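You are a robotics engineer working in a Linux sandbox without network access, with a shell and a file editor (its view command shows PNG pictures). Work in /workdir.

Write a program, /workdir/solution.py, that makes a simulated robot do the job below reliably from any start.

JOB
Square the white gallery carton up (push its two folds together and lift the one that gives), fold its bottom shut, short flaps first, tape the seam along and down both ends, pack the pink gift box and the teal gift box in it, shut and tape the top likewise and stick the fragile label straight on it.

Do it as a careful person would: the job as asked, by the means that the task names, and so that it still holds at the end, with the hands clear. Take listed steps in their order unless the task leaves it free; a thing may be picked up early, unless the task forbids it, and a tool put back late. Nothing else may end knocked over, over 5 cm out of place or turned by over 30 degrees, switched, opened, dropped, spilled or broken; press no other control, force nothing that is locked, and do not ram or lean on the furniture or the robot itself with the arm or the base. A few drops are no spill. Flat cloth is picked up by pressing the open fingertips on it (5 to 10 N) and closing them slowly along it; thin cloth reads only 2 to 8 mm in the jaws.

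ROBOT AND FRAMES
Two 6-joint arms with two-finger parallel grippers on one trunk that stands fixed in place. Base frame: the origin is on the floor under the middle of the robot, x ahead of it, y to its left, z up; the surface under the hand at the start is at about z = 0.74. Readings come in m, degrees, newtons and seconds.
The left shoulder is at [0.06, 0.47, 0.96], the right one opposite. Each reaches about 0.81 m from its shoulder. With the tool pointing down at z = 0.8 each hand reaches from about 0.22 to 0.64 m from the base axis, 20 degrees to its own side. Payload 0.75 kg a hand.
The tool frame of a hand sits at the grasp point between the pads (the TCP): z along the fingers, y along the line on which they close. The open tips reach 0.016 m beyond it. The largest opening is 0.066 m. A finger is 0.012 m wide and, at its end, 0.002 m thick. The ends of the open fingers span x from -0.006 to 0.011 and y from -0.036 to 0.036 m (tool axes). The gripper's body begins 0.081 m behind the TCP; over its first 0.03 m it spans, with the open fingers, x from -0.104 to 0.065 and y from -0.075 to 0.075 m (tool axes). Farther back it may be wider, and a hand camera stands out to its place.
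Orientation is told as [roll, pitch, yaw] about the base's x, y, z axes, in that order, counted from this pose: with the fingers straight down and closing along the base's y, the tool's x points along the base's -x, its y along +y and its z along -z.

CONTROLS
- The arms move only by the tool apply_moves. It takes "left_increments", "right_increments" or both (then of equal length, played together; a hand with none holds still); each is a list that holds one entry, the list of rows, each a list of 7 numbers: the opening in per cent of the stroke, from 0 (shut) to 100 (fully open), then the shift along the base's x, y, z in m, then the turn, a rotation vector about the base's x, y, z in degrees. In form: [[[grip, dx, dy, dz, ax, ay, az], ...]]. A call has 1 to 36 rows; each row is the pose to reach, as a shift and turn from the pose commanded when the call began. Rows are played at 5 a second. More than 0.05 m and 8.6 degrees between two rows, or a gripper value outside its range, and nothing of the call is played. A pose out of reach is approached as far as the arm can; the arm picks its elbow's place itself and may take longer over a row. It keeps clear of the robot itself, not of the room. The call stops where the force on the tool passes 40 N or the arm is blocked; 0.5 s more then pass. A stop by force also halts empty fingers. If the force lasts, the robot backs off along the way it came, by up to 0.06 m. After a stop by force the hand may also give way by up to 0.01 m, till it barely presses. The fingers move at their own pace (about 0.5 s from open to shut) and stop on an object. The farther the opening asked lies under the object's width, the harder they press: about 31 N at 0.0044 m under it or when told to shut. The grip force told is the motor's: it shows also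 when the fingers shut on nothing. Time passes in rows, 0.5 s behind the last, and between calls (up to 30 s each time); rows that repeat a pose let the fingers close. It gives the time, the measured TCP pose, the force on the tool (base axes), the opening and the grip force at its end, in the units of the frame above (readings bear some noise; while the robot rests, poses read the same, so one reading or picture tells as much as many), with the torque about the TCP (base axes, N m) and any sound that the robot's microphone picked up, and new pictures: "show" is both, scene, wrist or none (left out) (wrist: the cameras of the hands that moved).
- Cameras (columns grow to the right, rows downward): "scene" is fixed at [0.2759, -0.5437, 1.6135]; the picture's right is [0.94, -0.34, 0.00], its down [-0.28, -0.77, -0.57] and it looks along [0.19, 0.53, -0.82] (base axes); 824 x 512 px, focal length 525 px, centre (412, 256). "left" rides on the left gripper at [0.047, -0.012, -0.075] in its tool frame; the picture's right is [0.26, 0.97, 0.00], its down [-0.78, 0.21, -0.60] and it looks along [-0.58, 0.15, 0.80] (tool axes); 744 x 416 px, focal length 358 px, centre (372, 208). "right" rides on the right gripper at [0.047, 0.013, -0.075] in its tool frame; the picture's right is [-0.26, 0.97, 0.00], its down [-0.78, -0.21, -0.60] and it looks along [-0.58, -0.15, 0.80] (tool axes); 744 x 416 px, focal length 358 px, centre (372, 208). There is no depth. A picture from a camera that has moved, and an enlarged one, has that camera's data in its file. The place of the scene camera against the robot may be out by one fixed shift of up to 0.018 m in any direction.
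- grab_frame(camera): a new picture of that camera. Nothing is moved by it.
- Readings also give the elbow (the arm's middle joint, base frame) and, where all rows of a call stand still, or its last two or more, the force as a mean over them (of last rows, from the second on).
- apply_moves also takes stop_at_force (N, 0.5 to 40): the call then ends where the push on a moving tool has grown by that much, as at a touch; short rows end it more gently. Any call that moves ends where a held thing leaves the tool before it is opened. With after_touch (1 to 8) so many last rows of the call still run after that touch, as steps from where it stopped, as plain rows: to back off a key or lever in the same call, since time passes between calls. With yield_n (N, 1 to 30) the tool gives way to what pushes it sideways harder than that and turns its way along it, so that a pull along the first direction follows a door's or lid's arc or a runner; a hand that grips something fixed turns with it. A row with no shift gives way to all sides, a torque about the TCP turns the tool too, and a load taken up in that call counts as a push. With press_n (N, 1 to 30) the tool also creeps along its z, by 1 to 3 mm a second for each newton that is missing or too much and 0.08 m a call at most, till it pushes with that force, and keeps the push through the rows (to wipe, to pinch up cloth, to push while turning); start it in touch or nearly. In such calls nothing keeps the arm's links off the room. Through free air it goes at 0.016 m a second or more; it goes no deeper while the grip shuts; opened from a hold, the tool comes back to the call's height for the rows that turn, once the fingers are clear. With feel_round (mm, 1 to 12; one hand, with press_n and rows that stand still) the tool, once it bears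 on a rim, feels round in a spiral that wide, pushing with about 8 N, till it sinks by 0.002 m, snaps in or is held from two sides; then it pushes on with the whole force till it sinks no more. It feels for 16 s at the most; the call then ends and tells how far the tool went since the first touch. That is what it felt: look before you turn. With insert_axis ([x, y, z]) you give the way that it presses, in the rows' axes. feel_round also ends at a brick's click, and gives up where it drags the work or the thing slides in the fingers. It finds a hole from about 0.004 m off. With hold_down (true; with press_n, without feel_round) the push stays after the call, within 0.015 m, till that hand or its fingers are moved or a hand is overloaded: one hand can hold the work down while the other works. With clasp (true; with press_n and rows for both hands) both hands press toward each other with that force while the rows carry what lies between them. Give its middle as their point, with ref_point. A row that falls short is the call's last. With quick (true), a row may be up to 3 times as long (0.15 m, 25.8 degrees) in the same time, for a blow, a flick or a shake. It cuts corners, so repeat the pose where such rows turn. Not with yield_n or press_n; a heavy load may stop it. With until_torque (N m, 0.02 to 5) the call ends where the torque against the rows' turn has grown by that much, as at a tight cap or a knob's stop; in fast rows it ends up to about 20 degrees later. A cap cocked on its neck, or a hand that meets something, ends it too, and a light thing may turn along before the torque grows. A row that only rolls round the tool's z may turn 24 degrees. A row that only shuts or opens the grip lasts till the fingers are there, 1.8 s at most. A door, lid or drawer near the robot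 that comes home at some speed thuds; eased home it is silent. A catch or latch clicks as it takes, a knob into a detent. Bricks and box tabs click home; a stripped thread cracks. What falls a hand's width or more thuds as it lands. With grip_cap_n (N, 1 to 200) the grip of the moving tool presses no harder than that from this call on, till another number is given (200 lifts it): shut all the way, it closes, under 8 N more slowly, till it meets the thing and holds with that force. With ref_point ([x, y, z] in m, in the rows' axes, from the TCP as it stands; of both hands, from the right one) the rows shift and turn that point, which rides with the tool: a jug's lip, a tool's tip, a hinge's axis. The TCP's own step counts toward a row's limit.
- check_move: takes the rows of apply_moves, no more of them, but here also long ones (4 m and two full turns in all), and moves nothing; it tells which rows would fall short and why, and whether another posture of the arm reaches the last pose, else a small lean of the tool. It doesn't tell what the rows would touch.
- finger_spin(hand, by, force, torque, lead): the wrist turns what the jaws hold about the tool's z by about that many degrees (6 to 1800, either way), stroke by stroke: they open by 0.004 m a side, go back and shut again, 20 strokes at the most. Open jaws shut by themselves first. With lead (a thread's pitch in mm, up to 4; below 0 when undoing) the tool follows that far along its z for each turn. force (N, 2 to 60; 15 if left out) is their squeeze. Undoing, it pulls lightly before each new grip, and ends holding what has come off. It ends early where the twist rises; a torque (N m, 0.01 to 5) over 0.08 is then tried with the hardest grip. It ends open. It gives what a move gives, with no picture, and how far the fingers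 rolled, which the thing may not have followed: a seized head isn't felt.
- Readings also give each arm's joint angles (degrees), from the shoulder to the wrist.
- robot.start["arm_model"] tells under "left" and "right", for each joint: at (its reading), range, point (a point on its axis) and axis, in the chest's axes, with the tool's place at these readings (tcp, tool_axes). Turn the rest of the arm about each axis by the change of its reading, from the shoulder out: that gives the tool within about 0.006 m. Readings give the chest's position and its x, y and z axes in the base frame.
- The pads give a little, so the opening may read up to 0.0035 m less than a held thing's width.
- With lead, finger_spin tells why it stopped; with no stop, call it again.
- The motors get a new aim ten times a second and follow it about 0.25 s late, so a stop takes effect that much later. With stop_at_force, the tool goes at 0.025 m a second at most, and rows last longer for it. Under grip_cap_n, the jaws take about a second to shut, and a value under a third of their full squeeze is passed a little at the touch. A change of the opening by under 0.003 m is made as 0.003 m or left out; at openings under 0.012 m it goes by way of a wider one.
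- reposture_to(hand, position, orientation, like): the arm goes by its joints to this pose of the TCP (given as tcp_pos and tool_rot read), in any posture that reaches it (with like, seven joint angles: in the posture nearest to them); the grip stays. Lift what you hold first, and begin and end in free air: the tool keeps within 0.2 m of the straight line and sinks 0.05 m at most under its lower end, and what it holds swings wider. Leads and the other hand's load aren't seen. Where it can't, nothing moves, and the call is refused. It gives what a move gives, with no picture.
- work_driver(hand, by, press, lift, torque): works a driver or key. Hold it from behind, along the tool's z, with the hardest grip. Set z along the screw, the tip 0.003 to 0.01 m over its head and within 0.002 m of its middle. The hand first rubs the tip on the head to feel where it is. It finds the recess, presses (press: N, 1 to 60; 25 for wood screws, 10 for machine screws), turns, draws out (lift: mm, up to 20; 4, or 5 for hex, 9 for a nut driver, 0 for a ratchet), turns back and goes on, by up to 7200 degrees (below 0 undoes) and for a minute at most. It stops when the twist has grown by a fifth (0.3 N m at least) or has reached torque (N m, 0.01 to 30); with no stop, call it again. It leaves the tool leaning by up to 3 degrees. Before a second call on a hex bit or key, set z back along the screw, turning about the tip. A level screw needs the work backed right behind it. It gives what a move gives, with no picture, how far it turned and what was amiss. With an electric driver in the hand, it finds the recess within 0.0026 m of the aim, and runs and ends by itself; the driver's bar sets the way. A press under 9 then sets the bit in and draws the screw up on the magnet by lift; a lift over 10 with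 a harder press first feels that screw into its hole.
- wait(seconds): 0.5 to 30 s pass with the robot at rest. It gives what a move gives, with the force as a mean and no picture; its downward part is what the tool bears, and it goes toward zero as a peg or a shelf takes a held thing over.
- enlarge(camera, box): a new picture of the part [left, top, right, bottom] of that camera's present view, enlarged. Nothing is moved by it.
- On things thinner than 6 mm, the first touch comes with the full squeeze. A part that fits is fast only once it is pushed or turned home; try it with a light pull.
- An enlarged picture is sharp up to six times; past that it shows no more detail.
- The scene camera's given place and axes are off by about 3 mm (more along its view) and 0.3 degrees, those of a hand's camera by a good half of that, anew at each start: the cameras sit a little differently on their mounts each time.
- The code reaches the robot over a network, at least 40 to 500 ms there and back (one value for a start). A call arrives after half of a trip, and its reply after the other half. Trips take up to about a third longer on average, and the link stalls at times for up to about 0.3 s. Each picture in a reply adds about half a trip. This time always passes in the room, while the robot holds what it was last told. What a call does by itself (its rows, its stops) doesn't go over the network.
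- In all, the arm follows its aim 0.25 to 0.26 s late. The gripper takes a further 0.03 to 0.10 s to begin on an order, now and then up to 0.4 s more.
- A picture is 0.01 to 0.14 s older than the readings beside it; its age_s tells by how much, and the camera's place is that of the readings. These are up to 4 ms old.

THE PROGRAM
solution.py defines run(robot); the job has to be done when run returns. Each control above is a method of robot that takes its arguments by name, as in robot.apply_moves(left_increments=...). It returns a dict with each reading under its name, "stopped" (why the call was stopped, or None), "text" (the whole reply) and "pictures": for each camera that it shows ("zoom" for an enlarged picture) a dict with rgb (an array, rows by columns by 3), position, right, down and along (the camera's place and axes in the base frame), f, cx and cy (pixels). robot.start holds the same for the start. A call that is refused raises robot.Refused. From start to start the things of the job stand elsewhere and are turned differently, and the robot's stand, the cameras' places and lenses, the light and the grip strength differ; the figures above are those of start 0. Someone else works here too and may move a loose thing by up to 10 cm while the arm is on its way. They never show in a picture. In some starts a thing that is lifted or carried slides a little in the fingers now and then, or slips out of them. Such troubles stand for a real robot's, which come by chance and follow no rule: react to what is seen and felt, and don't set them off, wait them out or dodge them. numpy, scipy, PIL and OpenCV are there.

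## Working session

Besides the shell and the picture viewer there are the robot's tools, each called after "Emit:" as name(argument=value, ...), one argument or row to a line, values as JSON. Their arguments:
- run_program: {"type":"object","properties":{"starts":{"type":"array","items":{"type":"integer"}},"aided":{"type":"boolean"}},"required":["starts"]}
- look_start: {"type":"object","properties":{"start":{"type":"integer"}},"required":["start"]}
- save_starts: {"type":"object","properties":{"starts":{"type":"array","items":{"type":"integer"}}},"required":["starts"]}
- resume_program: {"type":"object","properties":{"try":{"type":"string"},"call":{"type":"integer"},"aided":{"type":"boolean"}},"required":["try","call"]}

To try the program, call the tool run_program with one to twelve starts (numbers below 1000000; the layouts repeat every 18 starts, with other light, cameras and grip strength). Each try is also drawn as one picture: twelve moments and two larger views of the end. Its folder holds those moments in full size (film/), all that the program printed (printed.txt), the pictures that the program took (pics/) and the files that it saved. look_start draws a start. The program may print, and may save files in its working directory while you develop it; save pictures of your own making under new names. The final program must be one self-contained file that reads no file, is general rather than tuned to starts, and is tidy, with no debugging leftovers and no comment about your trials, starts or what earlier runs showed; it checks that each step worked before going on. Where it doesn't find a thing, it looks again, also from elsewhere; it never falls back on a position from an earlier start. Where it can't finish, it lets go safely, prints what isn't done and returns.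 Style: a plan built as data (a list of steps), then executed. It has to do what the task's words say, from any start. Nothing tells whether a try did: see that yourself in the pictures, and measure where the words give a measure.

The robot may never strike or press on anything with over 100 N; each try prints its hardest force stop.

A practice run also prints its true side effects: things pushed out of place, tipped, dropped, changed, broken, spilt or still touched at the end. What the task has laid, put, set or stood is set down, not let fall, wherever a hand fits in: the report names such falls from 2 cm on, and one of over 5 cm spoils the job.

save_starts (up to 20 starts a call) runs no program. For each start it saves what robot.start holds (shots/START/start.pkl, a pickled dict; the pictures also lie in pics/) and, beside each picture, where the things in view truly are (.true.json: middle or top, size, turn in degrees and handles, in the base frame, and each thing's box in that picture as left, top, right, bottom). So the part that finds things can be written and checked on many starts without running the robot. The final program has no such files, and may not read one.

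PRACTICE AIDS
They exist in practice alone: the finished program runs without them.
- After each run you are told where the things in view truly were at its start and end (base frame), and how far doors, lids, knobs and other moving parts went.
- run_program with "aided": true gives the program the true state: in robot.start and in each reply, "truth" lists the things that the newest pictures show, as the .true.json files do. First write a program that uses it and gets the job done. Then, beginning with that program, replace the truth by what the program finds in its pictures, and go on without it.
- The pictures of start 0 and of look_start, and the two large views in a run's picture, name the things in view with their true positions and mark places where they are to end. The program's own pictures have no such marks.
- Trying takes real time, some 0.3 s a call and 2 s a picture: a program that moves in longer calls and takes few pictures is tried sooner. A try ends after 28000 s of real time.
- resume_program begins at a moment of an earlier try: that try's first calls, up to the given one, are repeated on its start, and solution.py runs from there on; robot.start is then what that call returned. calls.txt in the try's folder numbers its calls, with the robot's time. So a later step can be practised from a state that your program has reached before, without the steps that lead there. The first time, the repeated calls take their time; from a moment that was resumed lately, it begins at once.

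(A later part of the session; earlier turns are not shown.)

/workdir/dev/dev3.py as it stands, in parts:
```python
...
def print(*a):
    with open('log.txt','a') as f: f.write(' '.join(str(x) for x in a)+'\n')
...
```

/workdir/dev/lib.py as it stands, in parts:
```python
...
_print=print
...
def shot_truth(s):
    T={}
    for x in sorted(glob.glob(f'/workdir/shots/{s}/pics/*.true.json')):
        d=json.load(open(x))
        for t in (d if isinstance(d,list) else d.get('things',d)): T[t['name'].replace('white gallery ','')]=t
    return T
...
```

```bash
cd /workdir; cat src/g_things.py src/i_eyes.py
```

```text
# ------------------------------------------------------------------ things

LENGTH, WIDTH, HEIGHT = 0.2, 0.14, 0.1       # the carton, between its creases
FLAP, CARD, INSET = 0.07, 0.0035, 0.003
SHORT, LONG, SIDES = (0, 180), (90, 270), (0, 90, 180, 270)
CREASE = {0: 0.047, 90: 0.051, 180: 0.047, 270: 0.051}    # from the middle of each wall
GIFTS = 'pink gift box', 'teal gift box'
GIFT = vec(0.125, 0.056, 0.034)
GIFT_SHAPE = Boxes.spanning((-GIFT[0] / 2, GIFT[0] / 2, -GIFT[1] / 2, GIFT[1] / 2, 0, GIFT[2]))
GIFT_LID = Boxes.spanning((-GIFT[0] / 2, GIFT[0] / 2, -GIFT[1] / 2, GIFT[1] / 2, 0.014, GIFT[2]))
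# The label: x toward its red band. Its feeder has the same frame.
LABEL_END = 0.057
LABEL_SHAPE = Boxes.spanning((-LABEL_END, LABEL_END, -0.038, 0.038, -0.0005, 0))
LABEL_WHITE = Boxes.spanning((-LABEL_END, 0.0365, -0.038, 0.038, -0.0005, 0))
LABEL_BAND = Boxes.spanning((0.0365, LABEL_END, -0.038, 0.038, -0.0005, 0))
FEEDER_TOP = 0.075
FEEDER_SHAPE = Boxes.join([Boxes.spanning((-0.022, 0.085, -0.058, 0.058, -FEEDER_TOP, -0.002)), LABEL_WHITE])
BOARD_SHAPE = Boxes.spanning(*[(0.03 * k, 0.3, -1, 1, 0.09 * k, 0.09 * k + 0.09) for k in range(3)])
CLUTTER_SHAPE = Boxes.spanning((0.2, 1, -1, 1, 0, 0.11))    # where things may stand that are not yet found
# The tape gun, lying on its side: x toward the nose, z along the rollers.
GUN_ROLL, ROLL_RADIUS, HUB_RADIUS, TAPE_HALF = vec(0.036, 0.0105, 0), 0.054, 0.037, 0.024
GUN_ROLLER, ROLLER_RADIUS = vec(0.143, -0.051, 0), 0.012
GUN_HANDLE = Boxes.spanning((-0.15, -0.023, -0.0275, -0.007, -0.016, 0.013))
GUN_SHAPE = Boxes.join([GUN_HANDLE, Boxes.spanning(
    (-0.016, 0.092, -0.03, 0.047, -0.029, 0.029), (0, 0.076, -0.046, 0.063, -0.029, 0.029),
    (0.09, 0.134, -0.055, 0, -0.029, 0.026), (0.131, 0.155, -0.0635, -0.0395, -0.029, 0.026))])


class Thing:
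    """A rigid thing: its frame, its shape in that frame, its colour, and the part that has this colour."""
    spread = 0.01, 0.01, 4    # how far a fit may take the parameters of varied()

    def __init__(self, frame, shape, colour=None, coloured=None, period=360):
        self.frame, self.shape, self.colour, self.coloured = frame, shape, colour, coloured
        self.period = period    # turned by so much, it looks the same

    def boxes(self):
        return self.shape.at(self.frame)

    def body(self):
        return self.boxes() if self.coloured is None else self.coloured.at(self.frame)

    def coloured_toward(self, eye, points):
        """Whether the eye, looking toward each point, sees the thing's colour."""
        return self.body().hide(eye, points, 9)

    def edges(self):
        return self.body().edges(0.005)

    def at(self, frame):
        thing = copy.copy(self)
        thing.frame = frame
        return thing

    def moved(self, x, y, turn):
        return self.at(self.frame.turned(rz(turn), self.frame.p) + vec(x, y, 0))

    def varied(self, parameters):
        return self.moved(*parameters)

    def forms(self):
        """How the thing may look if it is not quite as expected."""
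        return [self]

    def on_table(self):
        return self.at(self.frame + Z * (TABLE_TOP - self.boxes().lowest()))

    def own_shape(self):
        return self.boxes().at(self.frame.inverse())


def disc(middle, radius, half):
    """A cylinder along z, made of boxes."""
    turns = rz(np.arange(0, 180, 15))
    return Boxes(np.tile(middle, (len(turns), 1)), turns, vec(radius, 0.1316 * radius, half))


def ring(middle, radius, step):
    """Points round a circle about z, and its directions there."""
    turns = rz(np.arange(0, 360, step))
    return middle + radius * turns[..., 0], turns[..., 1]


def strip(a, b, width, z0, z1):
    """A box on the left of the line from a to b, between two heights."""
    a, b = vec(*a, 0), vec(*b, 0)
    return Boxes.spanning((0, np.linalg.norm(b - a), 0, width, z0, z1)).at(Frame(a, rz(heading(b - a))))


class Gun(Thing):
    """The tape gun; it is known by its red handle and its amber tape, which the grey side plate may hide."""
    band = strip((0.125, -0.039), (0.085, 0.033), 0.0003, -TAPE_HALF, TAPE_HALF)
    bright = Boxes.join([GUN_HANDLE, disc(GUN_ROLL, ROLL_RADIUS, TAPE_HALF), band])
    dull = Boxes.join([disc(GUN_ROLLER, ROLLER_RADIUS, 0.026), strip((0.072, 0.028), (-0.035, 0.028), 0.056, -0.03, -0.027),
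                       strip((0.15, -0.042), (0.072, 0.028), 0.015, -0.03, -0.027),
                       strip((0, -0.0335), (0.12, -0.052), 0.035, -0.03, -0.027)])

    def __init__(self, frame):
        super().__init__(frame, GUN_SHAPE, 'glowing', Boxes.join([self.bright, self.dull]))

    def coloured_toward(self, eye, points):
        bright, dull = (part.at(self.frame).entries(eye, points).max(-1).min(0) for part in (self.bright, self.dull))
        return bright < dull

    def edges(self):
        rings = [ring(GUN_ROLL + Z * TAPE_HALF, HUB_RADIUS, 7.5)] + [
            ring(middle + Z * side * half, radius, step) for side in (-1, 1) for middle, radius, half, step in
            ((GUN_ROLL, ROLL_RADIUS, TAPE_HALF, 7.5), (GUN_ROLLER, ROLLER_RADIUS, 0.026, 6))]
        points, ways = self.band.edges(0.004)
        lengthwise = np.abs(ways[:, 2]) < 0.5
        points, ways = map(np.concatenate, zip(GUN_HANDLE.edges(0.008), (points[lengthwise], ways[lengthwise]), *rings))
        return self.frame(points), ways @ self.frame.R.T


class Carton(Thing):
    """The carton. Its frame lies in its middle, x along the seams, z toward the flaps in work.
    A wall is named by the heading of its outer face, a flap by its wall and its end (1 upper, -1 lower).
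    Skew is how far the short walls are turned from square; flap angles count inward from straight."""

    def __init__(self, frame, skew, flaps, front):
        super().__init__(frame, None, 'white', period=180)
        self.skew, self.flaps, self.front = skew, flaps, front

    @property
    def spread(self):
        """A flap stays straight until it is bent; the carton can rock only where it stands on its flaps."""
        in_work = self.frame.R[2, 2] > 0.7 and not self.is_shut(1)
        flaps = [10 if end == 1 and in_work or 4 < self.flaps[side, end] < 80 else 0.3 for end in (1, -1) for side in SIDES]
        rock = 0.8 if abs(self.frame.R[2, 2]) > 0.7 else 0.05
        return 0.01, 0.01, 4, rock, rock, 5, *flaps

    def is_shut(self, end):
        return min(self.flaps[side, end] for side in LONG) >= 85

    def bent(self, flaps, skew=None):
        return Carton(self.frame, self.skew if skew is None else skew, {**self.flaps, **flaps}, self.front)

    def varied(self, p):
        flaps = zip([(side, end) for end in (1, -1) for side in SIDES], p[6:])
        carton = self.bent({flap: self.flaps[flap] + change for flap, change in flaps}, self.skew + p[5])
        rocked = spin(vec(p[3], p[4], 0) + rotvec(self.level().R @ self.frame.R.T))
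        return carton.at(self.frame.turned(rocked, self.frame.p)).moved(*p[:3]).on_table()

    def resting(self):
        """The frames in which it can come to rest on an end or a wall, the nearest first."""
        ups = [self.frame.R[:, 2], -self.frame.R[:, 2]] + [self.wall(side).R[:, 0] for side in SIDES]
        ups = sorted(ups, key=lambda v: -v[2])
        return [Frame(self.frame.p, Rotation.align_vectors(Z, up)[0].as_matrix() @ self.frame.R) for up in ups if up[2] > 0.15]

    def level(self):
        return self.resting()[0]

    def forms(self):
        """Let go aslant, it falls either way; with no flap folded it shears; untaped flaps spring open."""
        if self.level().R[2] @ self.frame.R[2] < 0.98:
            return [self.at(frame).on_table() for frame in self.resting()]
        if max(self.flaps.values()) < 15:
            return [self] + [self.sheared(skew).on_table() for skew in (-88, -63, -40, -15, 5) if abs(skew - self.skew) > 10]
        if min(self.flaps[side, 1] for side in LONG) > 30:
            return [self, self.bent({(side, 1): 52 if self.is_shut(1) else 90 for side in LONG})]
        return [self]

    def base(self):
        """The middle of the front wall's inner face: x away from the upper flaps, z into the carton."""
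        return self.wall(self.front) @ Frame(-X * CARD / 2, -np.column_stack([Z, Y, X]))

    def sheared(self, skew):
        """The carton with another skew, its front wall left where it is."""
        carton = self.bent({}, skew)
        return carton.at(carton.frame + (self.base().p - carton.base().p))

    def from_other_end(self):
        """The same carton, with z toward its other flaps."""
        return Carton(Frame(self.frame.p, self.frame.R @ rx(180)), -self.skew,
                      {(-side % 360, -end): angle for (side, end), angle in self.flaps.items()}, -self.front % 360)

    def facing(self, way):
        """The same carton, with x the way along its seams that is nearer to this one."""
        if self.frame.R[:, 0] @ way >= 0:
            return self
        return Carton(Frame(self.frame.p, self.frame.R @ rz(180)), self.skew,
                      {((side + 180) % 360, end): angle for (side, end), angle in self.flaps.items()},
                      (self.front + 180) % 360)

    def wall(self, side):
        """A wall's frame: x out of its face, z toward the upper flaps."""
        if side in SHORT:
            R, middle = rz(side + self.skew), rz(side) @ X * LENGTH / 2
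        else:
            R, middle = rz(side), rz(side + self.skew) @ X * WIDTH / 2
        return self.frame @ Frame(middle + R @ X * CARD / 2, R)

    def flap(self, side, end=1, angle=None):
        """A flap's frame: x out of its face, z from its crease to its edge."""
        angle = self.flaps[side, end] if angle is None else angle
        return self.wall(side) @ Frame(Z * end * CREASE[side], rx(90 - 90 * end) @ ry(-angle))

    def boxes(self):
        parts = []
        for side in SIDES:
            half = (WIDTH if side in SHORT else LENGTH) / 2
            wall = Boxes.spanning((-CARD / 2, CARD / 2, -half, half, -CREASE[side], CREASE[side]))
            flap = Boxes.spanning((-CARD / 2, CARD / 2, INSET - half, half - INSET, 0, FLAP))
            parts += [wall.at(self.wall(side))] + [flap.at(self.flap(side, end)) for end in (1, -1)]
        return Boxes.join(parts)

    def body(self):
        """It is too dark inside to see through the middle."""
        across = WIDTH / 2 * cosd(self.skew)
        return Boxes.join([self.boxes(), Boxes.spanning((-LENGTH / 2, LENGTH / 2, -across, across, -0.001, 0.001)).at(self.frame)])

    def coloured_toward(self, eye, points):
        """The cut edges of the flaps are brown, and so is the tape on a shut end."""
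        body = self.body()
        entries = body.entries(eye, points)
        box = entries.max(-1).argmin(0)
        entry = entries[box, np.arange(len(points))]
        hit = eye + (points - eye) * np.minimum(entry.max(-1, keepdims=True), 9)
        outer = ((hit - body.middle[box]) * body.axes[box, :, 2]).sum(1) > 0.004 - FLAP / 2
        cut = (box % 3 > 0) & (entry.argmax(-1) > 0) & outer
        _, y, z = self.frame.local(hit).T
        taped = (np.abs(y) < TAPE_HALF) & np.where(z > 0, self.is_shut(1), self.is_shut(-1))
        return np.isfinite(entry[:, 0]) & (box < 12) & ~cut & ~taped

    def edges(self):
        return self.boxes().edges(0.01)


def flat_carton():
    """The carton as it comes: on its front wall, with its bottom flaps toward the robot."""
    flaps = {(side, end): 0.0 for side in SIDES for end in (1, -1)}
    return Carton(Frame(vec(0, 0, 0), np.column_stack([Y, -Z, -X])), -88.0, flaps, 90).on_table()


# ----------------------------------------------------------------- looking

RESTS = [vec(waist, lean, elbow, 0, 180 - lean - elbow, 0) for lean, elbow in ((-15, 125), (-25, 105))
         for waist in range(-50, 71, 20)]
ERROR_SPREAD = np.r_[[1, 1, 1, 3, 3, 4], [4] * 3, [2] * 3, [0.2] * 3]
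SCENE_SPREAD = np.r_[[10] * 3, [0.4] * 3]
TABLE_GRID = grid((0.26, 0.72), (-0.74, 0.44), 0.008)
NEARBY = grid((-0.12, 0.12), (-0.12, 0.12), 0.008)


def looking(h, point, yaw, pitch, roll, distance):
    """The tool frame from which the hand's camera sees the point clear of the fingers."""
    gaze = unit(vec(-0.66, 0.1 if h == 'left' else -0.1, 0.75))
    return placed(point, aimed(yaw, pitch, roll), CAMERA_PLACE[h] + distance * gaze)


class Eyes(Mover):
    """Takes pictures, and keeps the things' places and the robot's own errors up to date."""

    def __init__(self, robot):
        super().__init__(robot)
        self.held = {}     # hand: what it holds
        self.casts = {}    # each camera's colour cast
        self.overview = None    # a whole picture of the scene camera
        self.views = []         # those of the last glance

    def own_boxes(self, h, q=None):
        return arm_boxes(self.arms[h], self.q(h) if q is None else q, self.tool(h))

    def picture(self, camera, name=None, points=None):
        """A view for finding the named thing; the scene camera's is enlarged round the points."""
        picture = None
        if camera == 'scene' and points is not None:
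            pixels, size = self.overview.project(points), np.array(self.overview.rgb.shape[1::-1])
            middle, half = (pixels.min(0) + pixels.max(0)) / 2, np.ptp(pixels, axis=0) / 2 + 0.05 * self.overview.f
            half = np.minimum(max(half / size) * size, size / 2)
            middle = np.clip(middle, half, size - half)
            box = np.r_[middle - half, middle + half].astype(int).tolist()
            picture = self.call('enlarge', camera='scene', box=box)['pictures']['zoom']
        view = self.view(camera, picture)
        view.arms = Boxes.join([finger_boxes(self.width(h)).at(self.pose(h)) if h == camera else
                                arm_boxes(self.arms[h], self.q(h), hand_boxes(self.width(h))).grown(0.003)
                                for h in HANDS])
        view.blockers = Boxes.join([view.arms] + [thing.boxes() for other_name, thing in self.things.items()
                                                  if other_name not in (name, 'clutter')]
                                   + [load.at(self.pose(h)) for h, load in self.loads.items()
                                      if load is not None and self.held[h].name != name])
        view.cast = self.casts.get(camera, np.zeros(3))
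        return view

    def clear_view(self, points, hands=HANDS):
        """Takes out of the scene camera's way whichever of these arms hides the points."""
        points = points[::max(1, len(points) // 150)]
        for h in hands:
            def hidden(q):
                return self.own_boxes(h, q).grown(0.01).hide(self.overview.frame.p, points).mean()
            if hidden(self.goal[h]) > 0.06:
                self.rest(h, hidden)

    def rest(self, h, cost=lambda q: 0):
        rests = np.array(RESTS)
        free = rests[arm_boxes(self.arms[h], rests, self.tool(h)).gaps(self.surroundings(h), 0.04) > 0.03]
        if not len(free):
            raise Trouble(f'there is no place for the {h} arm to wait')
        self.travel(h, min(free, key=lambda q: cost(q) + abs(q[0] - min(self.goal[h][0], 10)) / 3000))

    def lookouts(self, h, point, distances, facing, within):
        """Joint angles from which the hand's camera sees the point from about this side, the handiest first."""
        def a_look(*option):
            return [looking(h, point, *option)]

        options = [(yaw, pitch, roll, distance) for distance in distances for roll in (0, 60, -60, 120, -120, 180)
                   for pitch in (0, -20, 25, 50) for yaw in range(-90, 91, 30)]
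        options = [o for o in options if unit(a_look(*o)[0](CAMERA_PLACE[h]) - point) @ facing >= cosd(within)]
        ranking = self.choose(h, a_look, options, skip=0)
        return [q[0] for score, _, q in ranking if score > 0.6 * ranking[0][0]]

    def point_camera(self, h, point, distance, facing=Z, within=45):
        self.travel(h, self.lookouts(h, point, [distance], facing, within)[0], STROKE if self.loads[h] is None else None)
        self.call('wait', seconds=0.5)

    def look(self, h, name, *where):
        self.point_camera(h, *where)
        return self.picture(h, name)

    def sight(self, view, carton, spread, reaches):
        """The outline of the flat carton in a view whose camera may be out by this much, or None."""
        middle = carton.frame.p + grid((-0.08, 0.08), (-0.12, 0.12), 0.01)
        middle = middle[view.shows(middle)]
        if len(middle) < 30:
            return None
        view.cast = view.cast + np.median(view.tint(view.project(middle)[None])[0], 0) * vec(0, 1, 1)
        fit = Fit(lambda p: carton.at(carton.frame.turned(spin(p[:3]), view.frame.p) + p[3:]),
                  np.repeat(spread, 3), [view], reaches)
        return fit.outlines[0] if fit.borne > SURE else None

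    def adjust(self, carton, outlines):
        """Finds the errors of arms and cameras, and the carton's place, that explain its outlines."""
        spread = np.r_[ERROR_SPREAD, ERROR_SPREAD, SCENE_SPREAD, 0.02, 0.02, 3]
        points = carton.frame.local(carton.edges()[0])

        def parts(x):
            x = x * spread
            return {'left': x[:15], 'right': x[15:30], None: x[30:36]}, carton.moved(*x[36:])

        def misses(x):
            errors, moved = parts(x)
            offsets = [o.offsets(moved.frame(points), o.view.camera(errors[o.view.arm and o.view.arm.name]))[o.sharp]
                       * np.sqrt(20 / o.sharp.sum()) / 0.0004 for o in outlines]
            return np.concatenate(offsets + [x])

        solution = least_squares(misses, np.zeros(len(spread)), loss='soft_l1', f_scale=3)
        errors, moved = parts(solution.x)
        for h in HANDS:
            self.arms[h].errors = errors[h]
        self.scene_errors = errors[None]
        self.overview.frame = self.overview.camera(self.scene_errors)
        return moved

    def calibrate(self):
        """Looks at the flat carton from all sides with all cameras. Tells whether it lay still meanwhile."""
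        carton, outlines = self.things['carton'], []

        def from_above():
            self.clear_view(carton.edges()[0])
            return self.sight(self.picture('scene', 'carton', carton.edges()[0]), carton, (0.4, 0.012), (0.03, 0.012, 0.005))

        first = from_above()
        for h in HANDS:
            postures = np.array(self.lookouts(h, carton.frame.p + Y * 0.05 * self.arms[h].side, (0.3, 0.23, 0.38), Z, 58))
            visited, good = [], []
            while len(good) < 6 and len(visited) < 12:
                apart = np.min([np.linalg.norm((postures - q) * vec(2, 1.5, 1.5, 1, 1.5, 0.8), axis=1)
                                for q in visited], axis=0) if visited else -np.arange(len(postures))
                visited.append(postures[np.argmax(apart)])
                self.travel(h, visited[-1], STROKE)
                self.call('wait', seconds=0.6)
                outline = self.sight(self.picture(h, 'carton'), carton, (4, 0.008), (0.07, 0.03, 0.012, 0.005, 0.003))
                if outline is not None:
                    good.append(outline)
            if len(good) < 5:
                return False
            self.casts[h] = np.median([o.view.cast for o in good], 0)
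            outlines += good
            self.rest(h)
        last = from_above()
        if first is None or last is None:
            return False
        common, i, j = np.intersect1d(first.index, last.index, return_indices=True)
        if np.median(np.linalg.norm(first.points[i] - last.points[j], axis=1)) > 0.004:
            return False
        self.casts['scene'] = last.view.cast
        self.things['carton'] = self.adjust(carton, outlines + [first, last])
        return True

    def find_flat_carton(self):
        table = grid((0.3, 0.7), (-0.45, 0.35), 0.02) + Z * TABLE_TOP
        self.clear_view(table)
        view = self.picture('scene', 'carton')
        table = table[view.shows(table)]
        wood = np.median(view.tint(view.project(table)[None])[0], 0)
        view.cast = self.casts['scene'] = view.cast + (wood - vec(0, 0.33, 0.04)) * vec(0, 1, 1)
        guesses = locate([flat_carton().moved(0, 0, turn) for turn in range(-30, 31, 6)], [view], TABLE_GRID, 2)
        fit = max((Fit(lambda p: guess.moved(*p), Thing.spread, [view]) for guess in guesses),
                  key=lambda fit: fit.merit, default=None)
        if fit is None or fit.borne < 0.5:
            raise Trouble('the flat carton was not found')
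        self.things['carton'] = carton = fit.thing
        behind = np.arange(carton.frame.p[0] + 0.15, 0.95, 0.005)
        strips = np.stack(np.broadcast_arrays(behind[:, None], carton.frame.p[1] + np.linspace(-0.2, 0.2, 41), TABLE_TOP), -1)
        white = view.likeness('white', view.project(strips)).mean(1) > 0.25
        self.things.setdefault('board', Thing(Frame(vec(behind[np.argmax(np.r_[white[:-1], True])], 0, TABLE_TOP)), BOARD_SHAPE))

    def match(self, thing, views):
        """The best fit of the thing at its known place or, failing that, anywhere near it."""
        fit = Fit(thing.varied, thing.spread, views)
        if fit.sure() and fit.borne > 0.88:
            return fit
        for form in thing.forms():
            guesses = locate([form.moved(0, 0, turn) for turn in range(-40, 41, 8)], views, NEARBY, 3)
            rival = best_fit(guesses, views)
            if rival and rival.merit > fit.merit + 0.05:
                fit = rival
            if fit.sure() and fit.borne > 0.85:
                break
        return fit

    def adopt(self, name, views):
        fit = self.match(self.things[name], views)
        if fit.sure():
            self.things[name] = fit.thing
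        return fit.sure()

    def glance(self, name, *hands):
        """Tells whether the thing is found with the scene camera and those of these hands, which stay put."""
        points, cameras = self.things[name].edges()[0], hands
        if self.overview.within(self.overview.project(points)).mean() > 0.5:
            self.clear_view(points, [h for h in HANDS if h not in hands])
            cameras = 'scene', *hands
        self.views = [self.picture(camera, name, points) for camera in cameras]
        return bool(cameras) and self.adopt(name, self.views)

    def see(self, name):
        """Finds a thing anew: with the arms out of the way, else from the nearer hand, else all over the table."""
        if not self.glance(name):
            middle = self.things[name].edges()[0].mean(0)
            h = HANDS[int(middle[1] < -0.1)]
            views = []
            if h not in self.held:
                with contextlib.suppress(NoPosture):
                    views.append(self.look(h, name, middle, 0.33))
                    self.rest(h)
            if not views or not self.adopt(name, views):
                self.search(name, self.things[name])
        return self.things[name]

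    def search(self, name, thing):
        """Looks for a thing all over the table, with the scene camera and then with those of the hands."""
        table = TABLE_GRID + Z * TABLE_TOP
        guesses = [form.moved(0, 0, turn) for form in thing.forms() for turn in range(-thing.period // 2, thing.period // 2, 10)]
        guesses = [guess.at(guess.frame - guess.frame.p * vec(1, 1, 0)) for guess in guesses]
        for camera, y in (('scene', 0), ('right', -0.5), ('left', 0.2), ('right', -0.2), ('left', 0)):
            if camera == 'scene':
                self.clear_view(table)
                view = self.picture('scene', name, table)
            else:
                view = self.look(camera, name, vec(0.47, y, TABLE_TOP), 0.36)
                self.rest(camera)
            fit = best_fit(locate(guesses, [view], TABLE_GRID), [view])
            if fit and fit.sure():
                self.things[name] = fit.thing
                return
        raise Trouble(f'the {name} was not found')
```

```bash
cd /workdir; ls shots; cat dev/mklay.py; python3 - <<'E'
import pickle,numpy as np
L=pickle.load(open('dev/layouts.pkl','rb'))
for k in sorted(L):
    T=L[k]; print(k,*[f"{n[:4]}({t['centre'][0]*1000:.0f},{t['centre'][1]*1000:.0f},{t['yaw']:.0f})" for n,t in T.items()])
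E
cat dev/dev3.py | head -150
```

```text
0
1
10
11
12
13
14
15
16
17
2
3
4
5
6
7
8
9
exec(open('/workdir/dev/lib.py').read())
L={}
for s in range(18):
    T=shot_truth(s)
    if 'carton' not in T: T['carton']={'centre':list(np.array(T['carton back wall']['centre'])+vec(0,0.14,0)),'yaw':-90}
    c=T['carton']['centre']; T['red tape gun']={'centre':[c[0]+0.035,c[1]-0.40,0.769],'yaw':8}
    for f in sorted(glob.glob(f'/workdir/runs/*_start*/log.txt')):
        if int(f.split('_start')[1].split('/')[0])%18==s and os.path.isdir(f[:-8]+'/v'):
            for d in saved(f.split('/')[-2]+'/'[:0],name='gun'):
                if 'red tape gun' in d['truth']: T['red tape gun']=d['truth']['red tape gun']; break
    L[s]=T; print(s,c[:2],[(T[k]['centre'][:2],T[k]['yaw']) for k in ('pink gift box','teal gift box','fragile label','red tape gun')])
pickle.dump(L,open('/workdir/dev/layouts.pkl','wb'))
import os, glob, pickle, builtins, time
def print(*a):
    with open('log.txt','a') as f: f.write(' '.join(str(x) for x in a)+'\n')
np.set_printoptions(suppress=True,linewidth=200)
class _P(pickle.Pickler):
    def reducer_override(s,o):
        if isinstance(o,type) and globals().get(o.__name__) is o and o.__module__ not in('builtins',) and not o.__module__.startswith(('numpy','scipy')): return eval,(f'__import__("builtins")._G["{o.__name__}"]',)
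        return NotImplemented
builtins._G=globals()
Thing.period=360
def _get(s): d={k:v for k,v in s.__dict__.items() if k!='tints'}; d['rgb']=cv2.imencode('.jpg',s.rgb,[cv2.IMWRITE_JPEG_QUALITY,97,cv2.IMWRITE_JPEG_SAMPLING_FACTOR,cv2.IMWRITE_JPEG_SAMPLING_FACTOR_444])[1]; return d
def _set(s,d): s.__dict__.update(d); s.rgb=cv2.imdecode(d['rgb'],1)
View.__getstate__=_get; View.__setstate__=_set
def dump(o,path):
    os.makedirs(os.path.dirname(path),exist_ok=True)
    with open(path,'wb') as f: _P(f).dump(o)
def mm(v): return (np.asarray(v)*1000).round().astype(int)
NAMES={90:'front',0:'left',180:'right',270:'back'}
def true_carton(T,like=None):
    "the carton from the truth, named like the one given"
    n=max((t['n'] for k,t in T.items() if k.startswith('carton') and 'leaflet' not in k))
    wall=max((T[k] for k in ('carton left wall','carton right wall','carton back wall') if k in T),key=lambda t:t['n'])
    th=wall['now'] if 'back' not in wall['name'] else 180-wall['now']
    C=Carton(Frame(Z*0),th-90,{(s,e):T.get(f'carton {NAMES[s]} {w} flap',{'now':0})['now'] for s in SIDES for e,w in((1,'bottom'),(-1,'top'))},90)
    A,B=[],[]
    for s in SIDES:
        t=T.get(f'carton {NAMES[s]} wall' if s!=90 else 'carton')
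        if t and t['n']==n: A.append(C.wall(s).p); B.append(t['centre'])
        if t and t['n']==n and s!=90: A.append(C.wall(s).p+Z*0.1); B.append(np.array(t['centre'])+0.1*np.array(t['axis']))
        for e,w in((1,'bottom'),(-1,'top')):
            t=T.get(f'carton {NAMES[s]} {w} flap')
            if t and t['n']==n: A+=[C.flap(s,e).p,C.flap(s,e)(0,0,0.035)]; B+=[t['pivot'],t['centre']]
    A,B=np.array(A),np.array(B); R=Rotation.align_vectors(B-B.mean(0),A-A.mean(0))[0].as_matrix()
    C=C.at(Frame(B.mean(0)-R@A.mean(0),R)); C.res=np.abs(C.frame(A)-B).max()
    if like is not None:
        if C.frame.R[:,2]@like.frame.R[:,2]<0: C=C.from_other_end()
        C=C.facing(like.frame.R[:,0])
    return C
def tell(C): return f"{mm(C.frame.p)} psi{heading(C.frame.R[:,0]):.0f} up{C.frame.R[2,2]:.2f} sk{C.skew:.0f} {[round(C.flaps[s,1]) for s in SIDES]} {[round(C.flaps[s,-1]) for s in SIDES]}".replace(', ',',')
def differ(C,T): return f"d{mm(C.frame.p-T.frame.p)} r{rotvec(C.frame.R@T.frame.R.T).round().astype(int)} sk{C.skew-T.skew:.0f} {[round(C.flaps[s,1]-T.flaps[s,1]) for s in SIDES]} {[round(C.flaps[s,-1]-T.flaps[s,-1]) for s in SIDES]}".replace(', ',',')
TRUE={'gun':'red tape gun','feeder':'fragile label','label':'fragile label'}
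def compare(name,thing,T):
    try:
        if name=='carton': t=true_carton(T,thing); return 'T'+tell(t)+' | '+differ(thing,t)
        t=T[TRUE.get(name,name)]; c=thing.frame(0,0,GIFT[2]/2 if name in GIFTS else 0)
        return f"T{mm(t['centre'])} yaw{t.get('yaw')} tilt{t.get('tilt')} d{mm(c-t['centre'])} dyaw{wrap(heading(thing.frame.R[:,0])-t.get('yaw',0),90):.1f}"
    except Exception as e: return 'no truth '+tell(thing) if name=='carton' else 'no truth '+str(mm(thing.frame.p))
_Base=globals().get('Job',Eyes)
class Dev(_Base):
    def __init__(s,robot):
        super().__init__(robot); s.n=0; s.truth={}; s.t0=time.time(); s.dry=type(robot).__name__=='R'
        if not s.dry and robot.start['time']>1:
            best=(9e9,)
            for f in sorted(glob.glob('/workdir/runs/*/st/index.txt'))[::-1]:
                for l in open(f):
                    x=np.array(l.split(),float); best=min(best,(round(np.abs(x[1:]-s.key()).sum(),4),-int(f.split('/')[3][:3]),f[:-9]+f'{int(x[0])}.pkl'))
            print('resumed',best); d=pickle.load(open(best[2],'rb')); [d.pop(k,0) for k in('dry','t0')]; s.__dict__.update(d); s.adrift=d.get('adrift',set())
        s.note(robot.start)
    def note(s,r):
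        for t in r.get('truth') or []: s.truth[t['name'].replace('white gallery ','')]={**t,'n':s.n}
    def save(s):
        if s.dry: return
        d={k:v for k,v in s.__dict__.items() if k not in('robot','views','move','play')}; d['reading']={k:v for k,v in s.reading.items() if k!='pictures'}; dump(d,f'st/{s.n}.pkl')
        open('st/index.txt','a').write(' '.join(map(str,[s.n,*s.key()]))+'\n')
    def key(s): return np.r_[s.reading['time']/100,s.reading['left_tcp_pos'],s.reading['right_tcp_pos']]
    def call(s,name,**k):
        r=super().call(name,**k); s.n+=1; s.note(r)
        extra=[l for l in r.get('text','').split('\n') if l and not l.startswith(('time','left_','right_','chest','left joints','right joints','stopped in','stops so far'))]
        if extra and name not in('grab_frame','enlarge'): print('  TEXT',s.n,str(extra)[:150])
        if r.get('stopped'): print('  STOP',s.n,r['stopped'][:110])
        return r
    def picture(s,camera,name=None,points=None):
        v=super().picture(camera,name,points)
        if not s.dry: dump(dict(view=v,name=name,camera=camera,truth=s.truth,things=s.things,pose={h:s.pose(h) for h in HANDS}),f'v/{s.n:04}.pkl')
        return v
    def match(s,thing,views):
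        f=super().match(thing,views); s.lastfit=f'{len(views)}v b{f.borne:.2f} s{f.slack[:3].max():.2f}'
        if not f.sure(): print('   unsure',s.n,s.lastfit)
        return f
    def adopt(s,name,views):
        if name=='carton' and globals().get('CHEAT'):
            t=s.match(s.things[name],views).thing; T=true_carton(s.truth,t); T=T.at(T.frame+s.gauge)
            bad=not t.frame.near(T.frame,0.004,2.5) or abs(t.skew-T.skew)>3 or max(abs(t.flaps[x,1]-T.flaps[x,1]) for x in SIDES)>6
            print(f'  see {s.n}',s.lastfit,'CHEAT' if bad else '','T'+tell(T),'|',differ(t,T)); s.things[name]=T if bad else t; return True
        r=super().adopt(name,views); print(f'  see {s.n} {name[:6]}',s.lastfit,compare(name,s.things[name],s.truth)); return r
    def least_fold(s,sides,*hands):
        r=super().least_fold(sides,*hands); print(f'  fold {s.n}',compare('carton',s.things['carton'],s.truth)); return r
    def see_gun(s):
        r=super().see_gun(); G=s.held['right'].grip; f=s.pose('right')@G.inverse(); t=s.truth.get('red tape gun')
        print(f'  gun {s.n}',mm(G.p),rotvec(G.R@GUN_SUNK.R.T).round(1),t and mm(f.p-t['centre']),'' if r else 'UNSEEN'); return r
    def repose(s,h,q):
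        r=super().repose(h,q)
        if not r: print('  repose refused',s.n,h,q.round())
        return r
    def roll(s,*frames):
        for f in frames:
            super().roll(f)
            if globals().get('GUN') and not s.dry: s.picture('scene','trace',s.things['carton'].edges()[0]+Z*0.05); gun_state(s,s.things['carton'].level())
    def tape_near_wall(s,p): s.save(); print(f"== near wall @{s.n} t{s.reading['time']:.1f}"); super().tape_near_wall(p)
    def find_things(s):
        c=s.things['carton']
        try: s.gauge=(c.frame.p-true_carton(s.truth).frame.p)*vec(1,1,0); print('gauge',mm(s.gauge))
        except Exception: pass
        super().find_things()
    def search(s,name,thing):
        super().search(name,thing); print(f'  search {s.n} {name[:6]}',compare(name,s.things[name],s.truth))
    def approach(s,h,path,*a,**k):
        o=super().approach(h,path,*a,**k)
        if not s.dry: print('  ',s.n,h[0],path.__name__,[x for x in o if not isinstance(x,Frame)])
        return o
    def recover(s,trouble=None):
        import traceback
        if trouble: print('   at',s.n,[f'{f.name}:{f.lineno}' for f in traceback.extract_tb(trouble.__traceback__)][2:])
        s.troubles=getattr(s,'troubles',0)+1
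        if s.troubles>globals().get('PATIENCE',0): raise KeyboardInterrupt
        super().recover(trouble)
    def st(s,*hs):
        for h in hs or HANDS:
            print(f"  [{s.n}] t={s.reading['time']:.0f} {h[0]} p{s.pose(h).p.round(4)} e{mm(s.pose(h).p-s.aim(h).p)} F{s.force(h)} w{s.width(h)} g{s.reading[h+'_gripper_force']}")
def why(g,h,frames,opening,ignore=(),skip=2):
    "prints what limits a path"
    tool=g.tool(h,opening,skip)
    parts={'trunk':TRUNK,'table':TABLE,**{n:t.boxes() for n,t in g.things.items() if n not in ignore}}
    if other(h) not in ignore: parts['other']=arm_boxes(g.arms[other(h)],g.goal[other(h)],g.tool(other(h)))
    for q in sorted(g.arms[h].solve(frames),key=lambda q:-leeway(q).min())[:1]:
        print(' leeway',leeway(q).round().tolist(),'q4',q[:,4].round().tolist(),'q2min',q[:,2].min().round())
        if np.isfinite(q).all() and leeway(q).min()>-10:
            b=arm_boxes(g.arms[h],q,tool)
            for n,p in parts.items():
                d=b.gaps(p,0.02)
                if d.min()<0.015:
                    i=int(np.argmin(d)); k=np.argmin([Boxes(b.middle[i:i+1,j:j+1],b.axes[i:i+1,j:j+1],b.half[i:i+1,j:j+1]).gaps(p)[0] for j in range(b.middle.shape[1])])
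                    print('   ',n,mm(d).tolist(),'box',k,'of',b.middle.shape[1])
def run(robot):
    g=Dev(robot)
    try: experiment(g)
    except KeyboardInterrupt: print('halted')
    except Exception as e:
        import traceback; print('TROUBLE',repr(e),[f'{f.name}:{f.lineno}' for f in traceback.extract_tb(e.__traceback__)][1:])
    g.save(); print('end call',g.n,'real',round(time.time()-g.t0),'cpu',round(time.process_time()))
def trace(g,stop=99,cams=('scene',),hs=HANDS):
    "after each move: a picture, the true carton and the hands"
    mv=g.move; n=[0]
    def move(*a,**k):
        mv(*a,**k); n[0]+=1
        import inspect; f=[x for x in inspect.stack()[1:] if x.function not in('go','press','move','lift_off')][0]
        for c in cams: g.picture(c,'trace',(g.things.get('carton') or g.carried('right')).edges()[0] if c=='scene' else None)
        try: t=tell(true_carton(g.truth,g.things.get('carton')))
        except Exception: t=''
        print(f' trace {g.n} {f.function}:{f.lineno}',t); g.st(*[h for h in hs if h in k])Traceback (most recent call last):
  File "<stdin>", line 4, in <module>
KeyError: 'centre'
```

Emit:
save_starts(
  starts=[41,59,49,67,36,54],
)

```text
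shots/41: start.pkl, pics/000_scene.true.json, pics/000_right.true.json, pics/000_left.true.json
shots/59: start.pkl, pics/000_scene.true.json, pics/000_right.true.json, pics/000_left.true.json
shots/49: start.pkl, pics/000_scene.true.json, pics/000_right.true.json, pics/000_left.true.json
shots/67: start.pkl, pics/000_scene.true.json, pics/000_right.true.json, pics/000_left.true.json
shots/36: start.pkl, pics/000_scene.true.json, pics/000_right.true.json, pics/000_left.true.json
shots/54: start.pkl, pics/000_scene.true.json, pics/000_right.true.json, pics/000_left.true.json
```

```bash
cd /workdir; cat dev/lib.py | head -40; python3 - <<'E'
exec(open('/workdir/dev/lib.py').read())
for k in (5,41,59,13,49,67,0,36,54):
    T=shot_truth(k); _print(k,*[f"{n[:4]}({t['centre'][0]*1000:.0f},{t['centre'][1]*1000:.0f},{t.get('yaw',0):.0f})" for n,t in T.items() if 'centre' in t and n in('carton','pink gift box','teal gift box','fragile label','red tape gun')])
E
```

```text
"loads the sources for offline use"
import glob,pickle,builtins,json,sys,os,time
for _f in sorted(glob.glob('/workdir/src/[a-y]_*.py')): exec(compile(open(_f).read(),_f,'exec'))
_print=print
if os.path.exists('/workdir/dev/dev3.py'): exec(open('/workdir/dev/dev3.py').read()); print=_print
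np.set_printoptions(suppress=True,linewidth=200)
def rundir(run): return glob.glob(f'/workdir/runs/{run}'+('' if '_' in str(run) else '*'))[0]
def state(run,n): return pickle.load(open(rundir(run)+f'/st/{n}.pkl','rb'))
from PIL import Image
def loadpic(path):
    p=json.load(open(path[:-4]+'.json')); p['rgb']=np.array(Image.open(path).convert('RGB')); return p
def shot_truth(s):
    T={}
    for x in sorted(glob.glob(f'/workdir/shots/{s}/pics/*.true.json')):
        d=json.load(open(x))
        for t in (d if isinstance(d,list) else d.get('things',d)): T[t['name'].replace('white gallery ','')]=t
    return T
def plan_view(v,F,xr,yr,res=0.0005,grid=0.02):
    xs=np.arange(xr[0],xr[1],res); ys=np.arange(yr[1],yr[0],-res); P=F(np.stack([*np.meshgrid(xs,ys),np.zeros((len(ys),len(xs)))],-1))
    im=cv2.remap(v.rgb,v.project(P).astype(np.float32),None,cv2.INTER_LINEAR)
    if grid:
        for x in np.arange(np.ceil(xr[0]/grid),xr[1]/grid)*grid:
            u=int(round((x-xr[0])/res)); im[::3,min(u,len(xs)-1)]=(0,255,255); cv2.putText(im,f'{x*1000:.0f}',(u+1,10),0,0.35,(0,0,255))
        for y in np.arange(np.ceil(yr[0]/grid),yr[1]/grid)*grid:
            u=int(round((yr[1]-y)/res)); im[min(u,len(ys)-1),::3]=(0,255,255); cv2.putText(im,f'{y*1000:.0f}',(1,u-2),0,0.35,(0,0,255))
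    return im
def overlay(v,thing,k=1.0,box=None):
    o=Outline(v,thing); im=cv2.resize(v.rgb,None,fx=k,fy=k,interpolation=cv2.INTER_AREA if k<1 else cv2.INTER_CUBIC)
    for u,s in zip((o.pixels+0.5)*k-0.5,o.side): cv2.circle(im,tuple(int(round(x*8)) for x in u),8,(255,0,0) if s else (0,0,255),-1,cv2.LINE_AA,3)
    if box and len(o.pixels): a=np.maximum(o.pixels.min(0)*k-15,0).astype(int); b=(o.pixels.max(0)*k+15).astype(int); im=im[a[1]:b[1],a[0]:b[0]]
    return im
def show(ims,cols=1,name='m'):
    h=max(i.shape[0] for i in ims); w=max(i.shape[1] for i in ims); rows=-(-len(ims)//cols); M=np.zeros((rows*h,cols*w,3),np.uint8)
    for k,i in enumerate(ims): M[k//cols*h:k//cols*h+i.shape[0],k%cols*w:k%cols*w+i.shape[1]]=i if i.ndim==3 else i[...,None]
    Image.fromarray(M).save(f'/workdir/pics/{name}.png')
def saved(run,cam=None,name=None):
    "the saved pictures of a run"
    for f in sorted(glob.glob(rundir(run)+'/v/*.pkl')):
        d=pickle.load(open(f,'rb')); d['n']=int(f[-8:-4])
        if cam in (None,d['camera']) and name in (None,d['name']): yield d
5 cart(420,-120,-90) pink(330,139,-87) teal(414,127,-99) frag(522,158,-79)
41 cart(420,-120,-90) pink(330,139,-87) teal(414,127,-99) frag(522,158,-79)
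59 cart(420,-120,-90) pink(330,139,-87) teal(414,127,-99) frag(522,158,-79) red (462,-505,-2)
13 cart(420,-170,-90) pink(321,111,-72) teal(420,93,-92) frag(524,97,-70)
49 cart(420,-170,-90) pink(321,111,-72) teal(420,93,-92) frag(524,97,-70)
67 cart(420,-170,-90) pink(321,111,-72) teal(420,93,-92) frag(524,97,-70)
0 cart(470,-123,-90) pink(365,158,-86) teal(498,142,-96) frag(591,168,-96)
36 cart(470,-123,-90) pink(365,158,-86) teal(498,142,-96) frag(591,168,-96)
54 cart(470,-123,-90) pink(365,158,-86) teal(498,142,-96) frag(591,168,-96)
```

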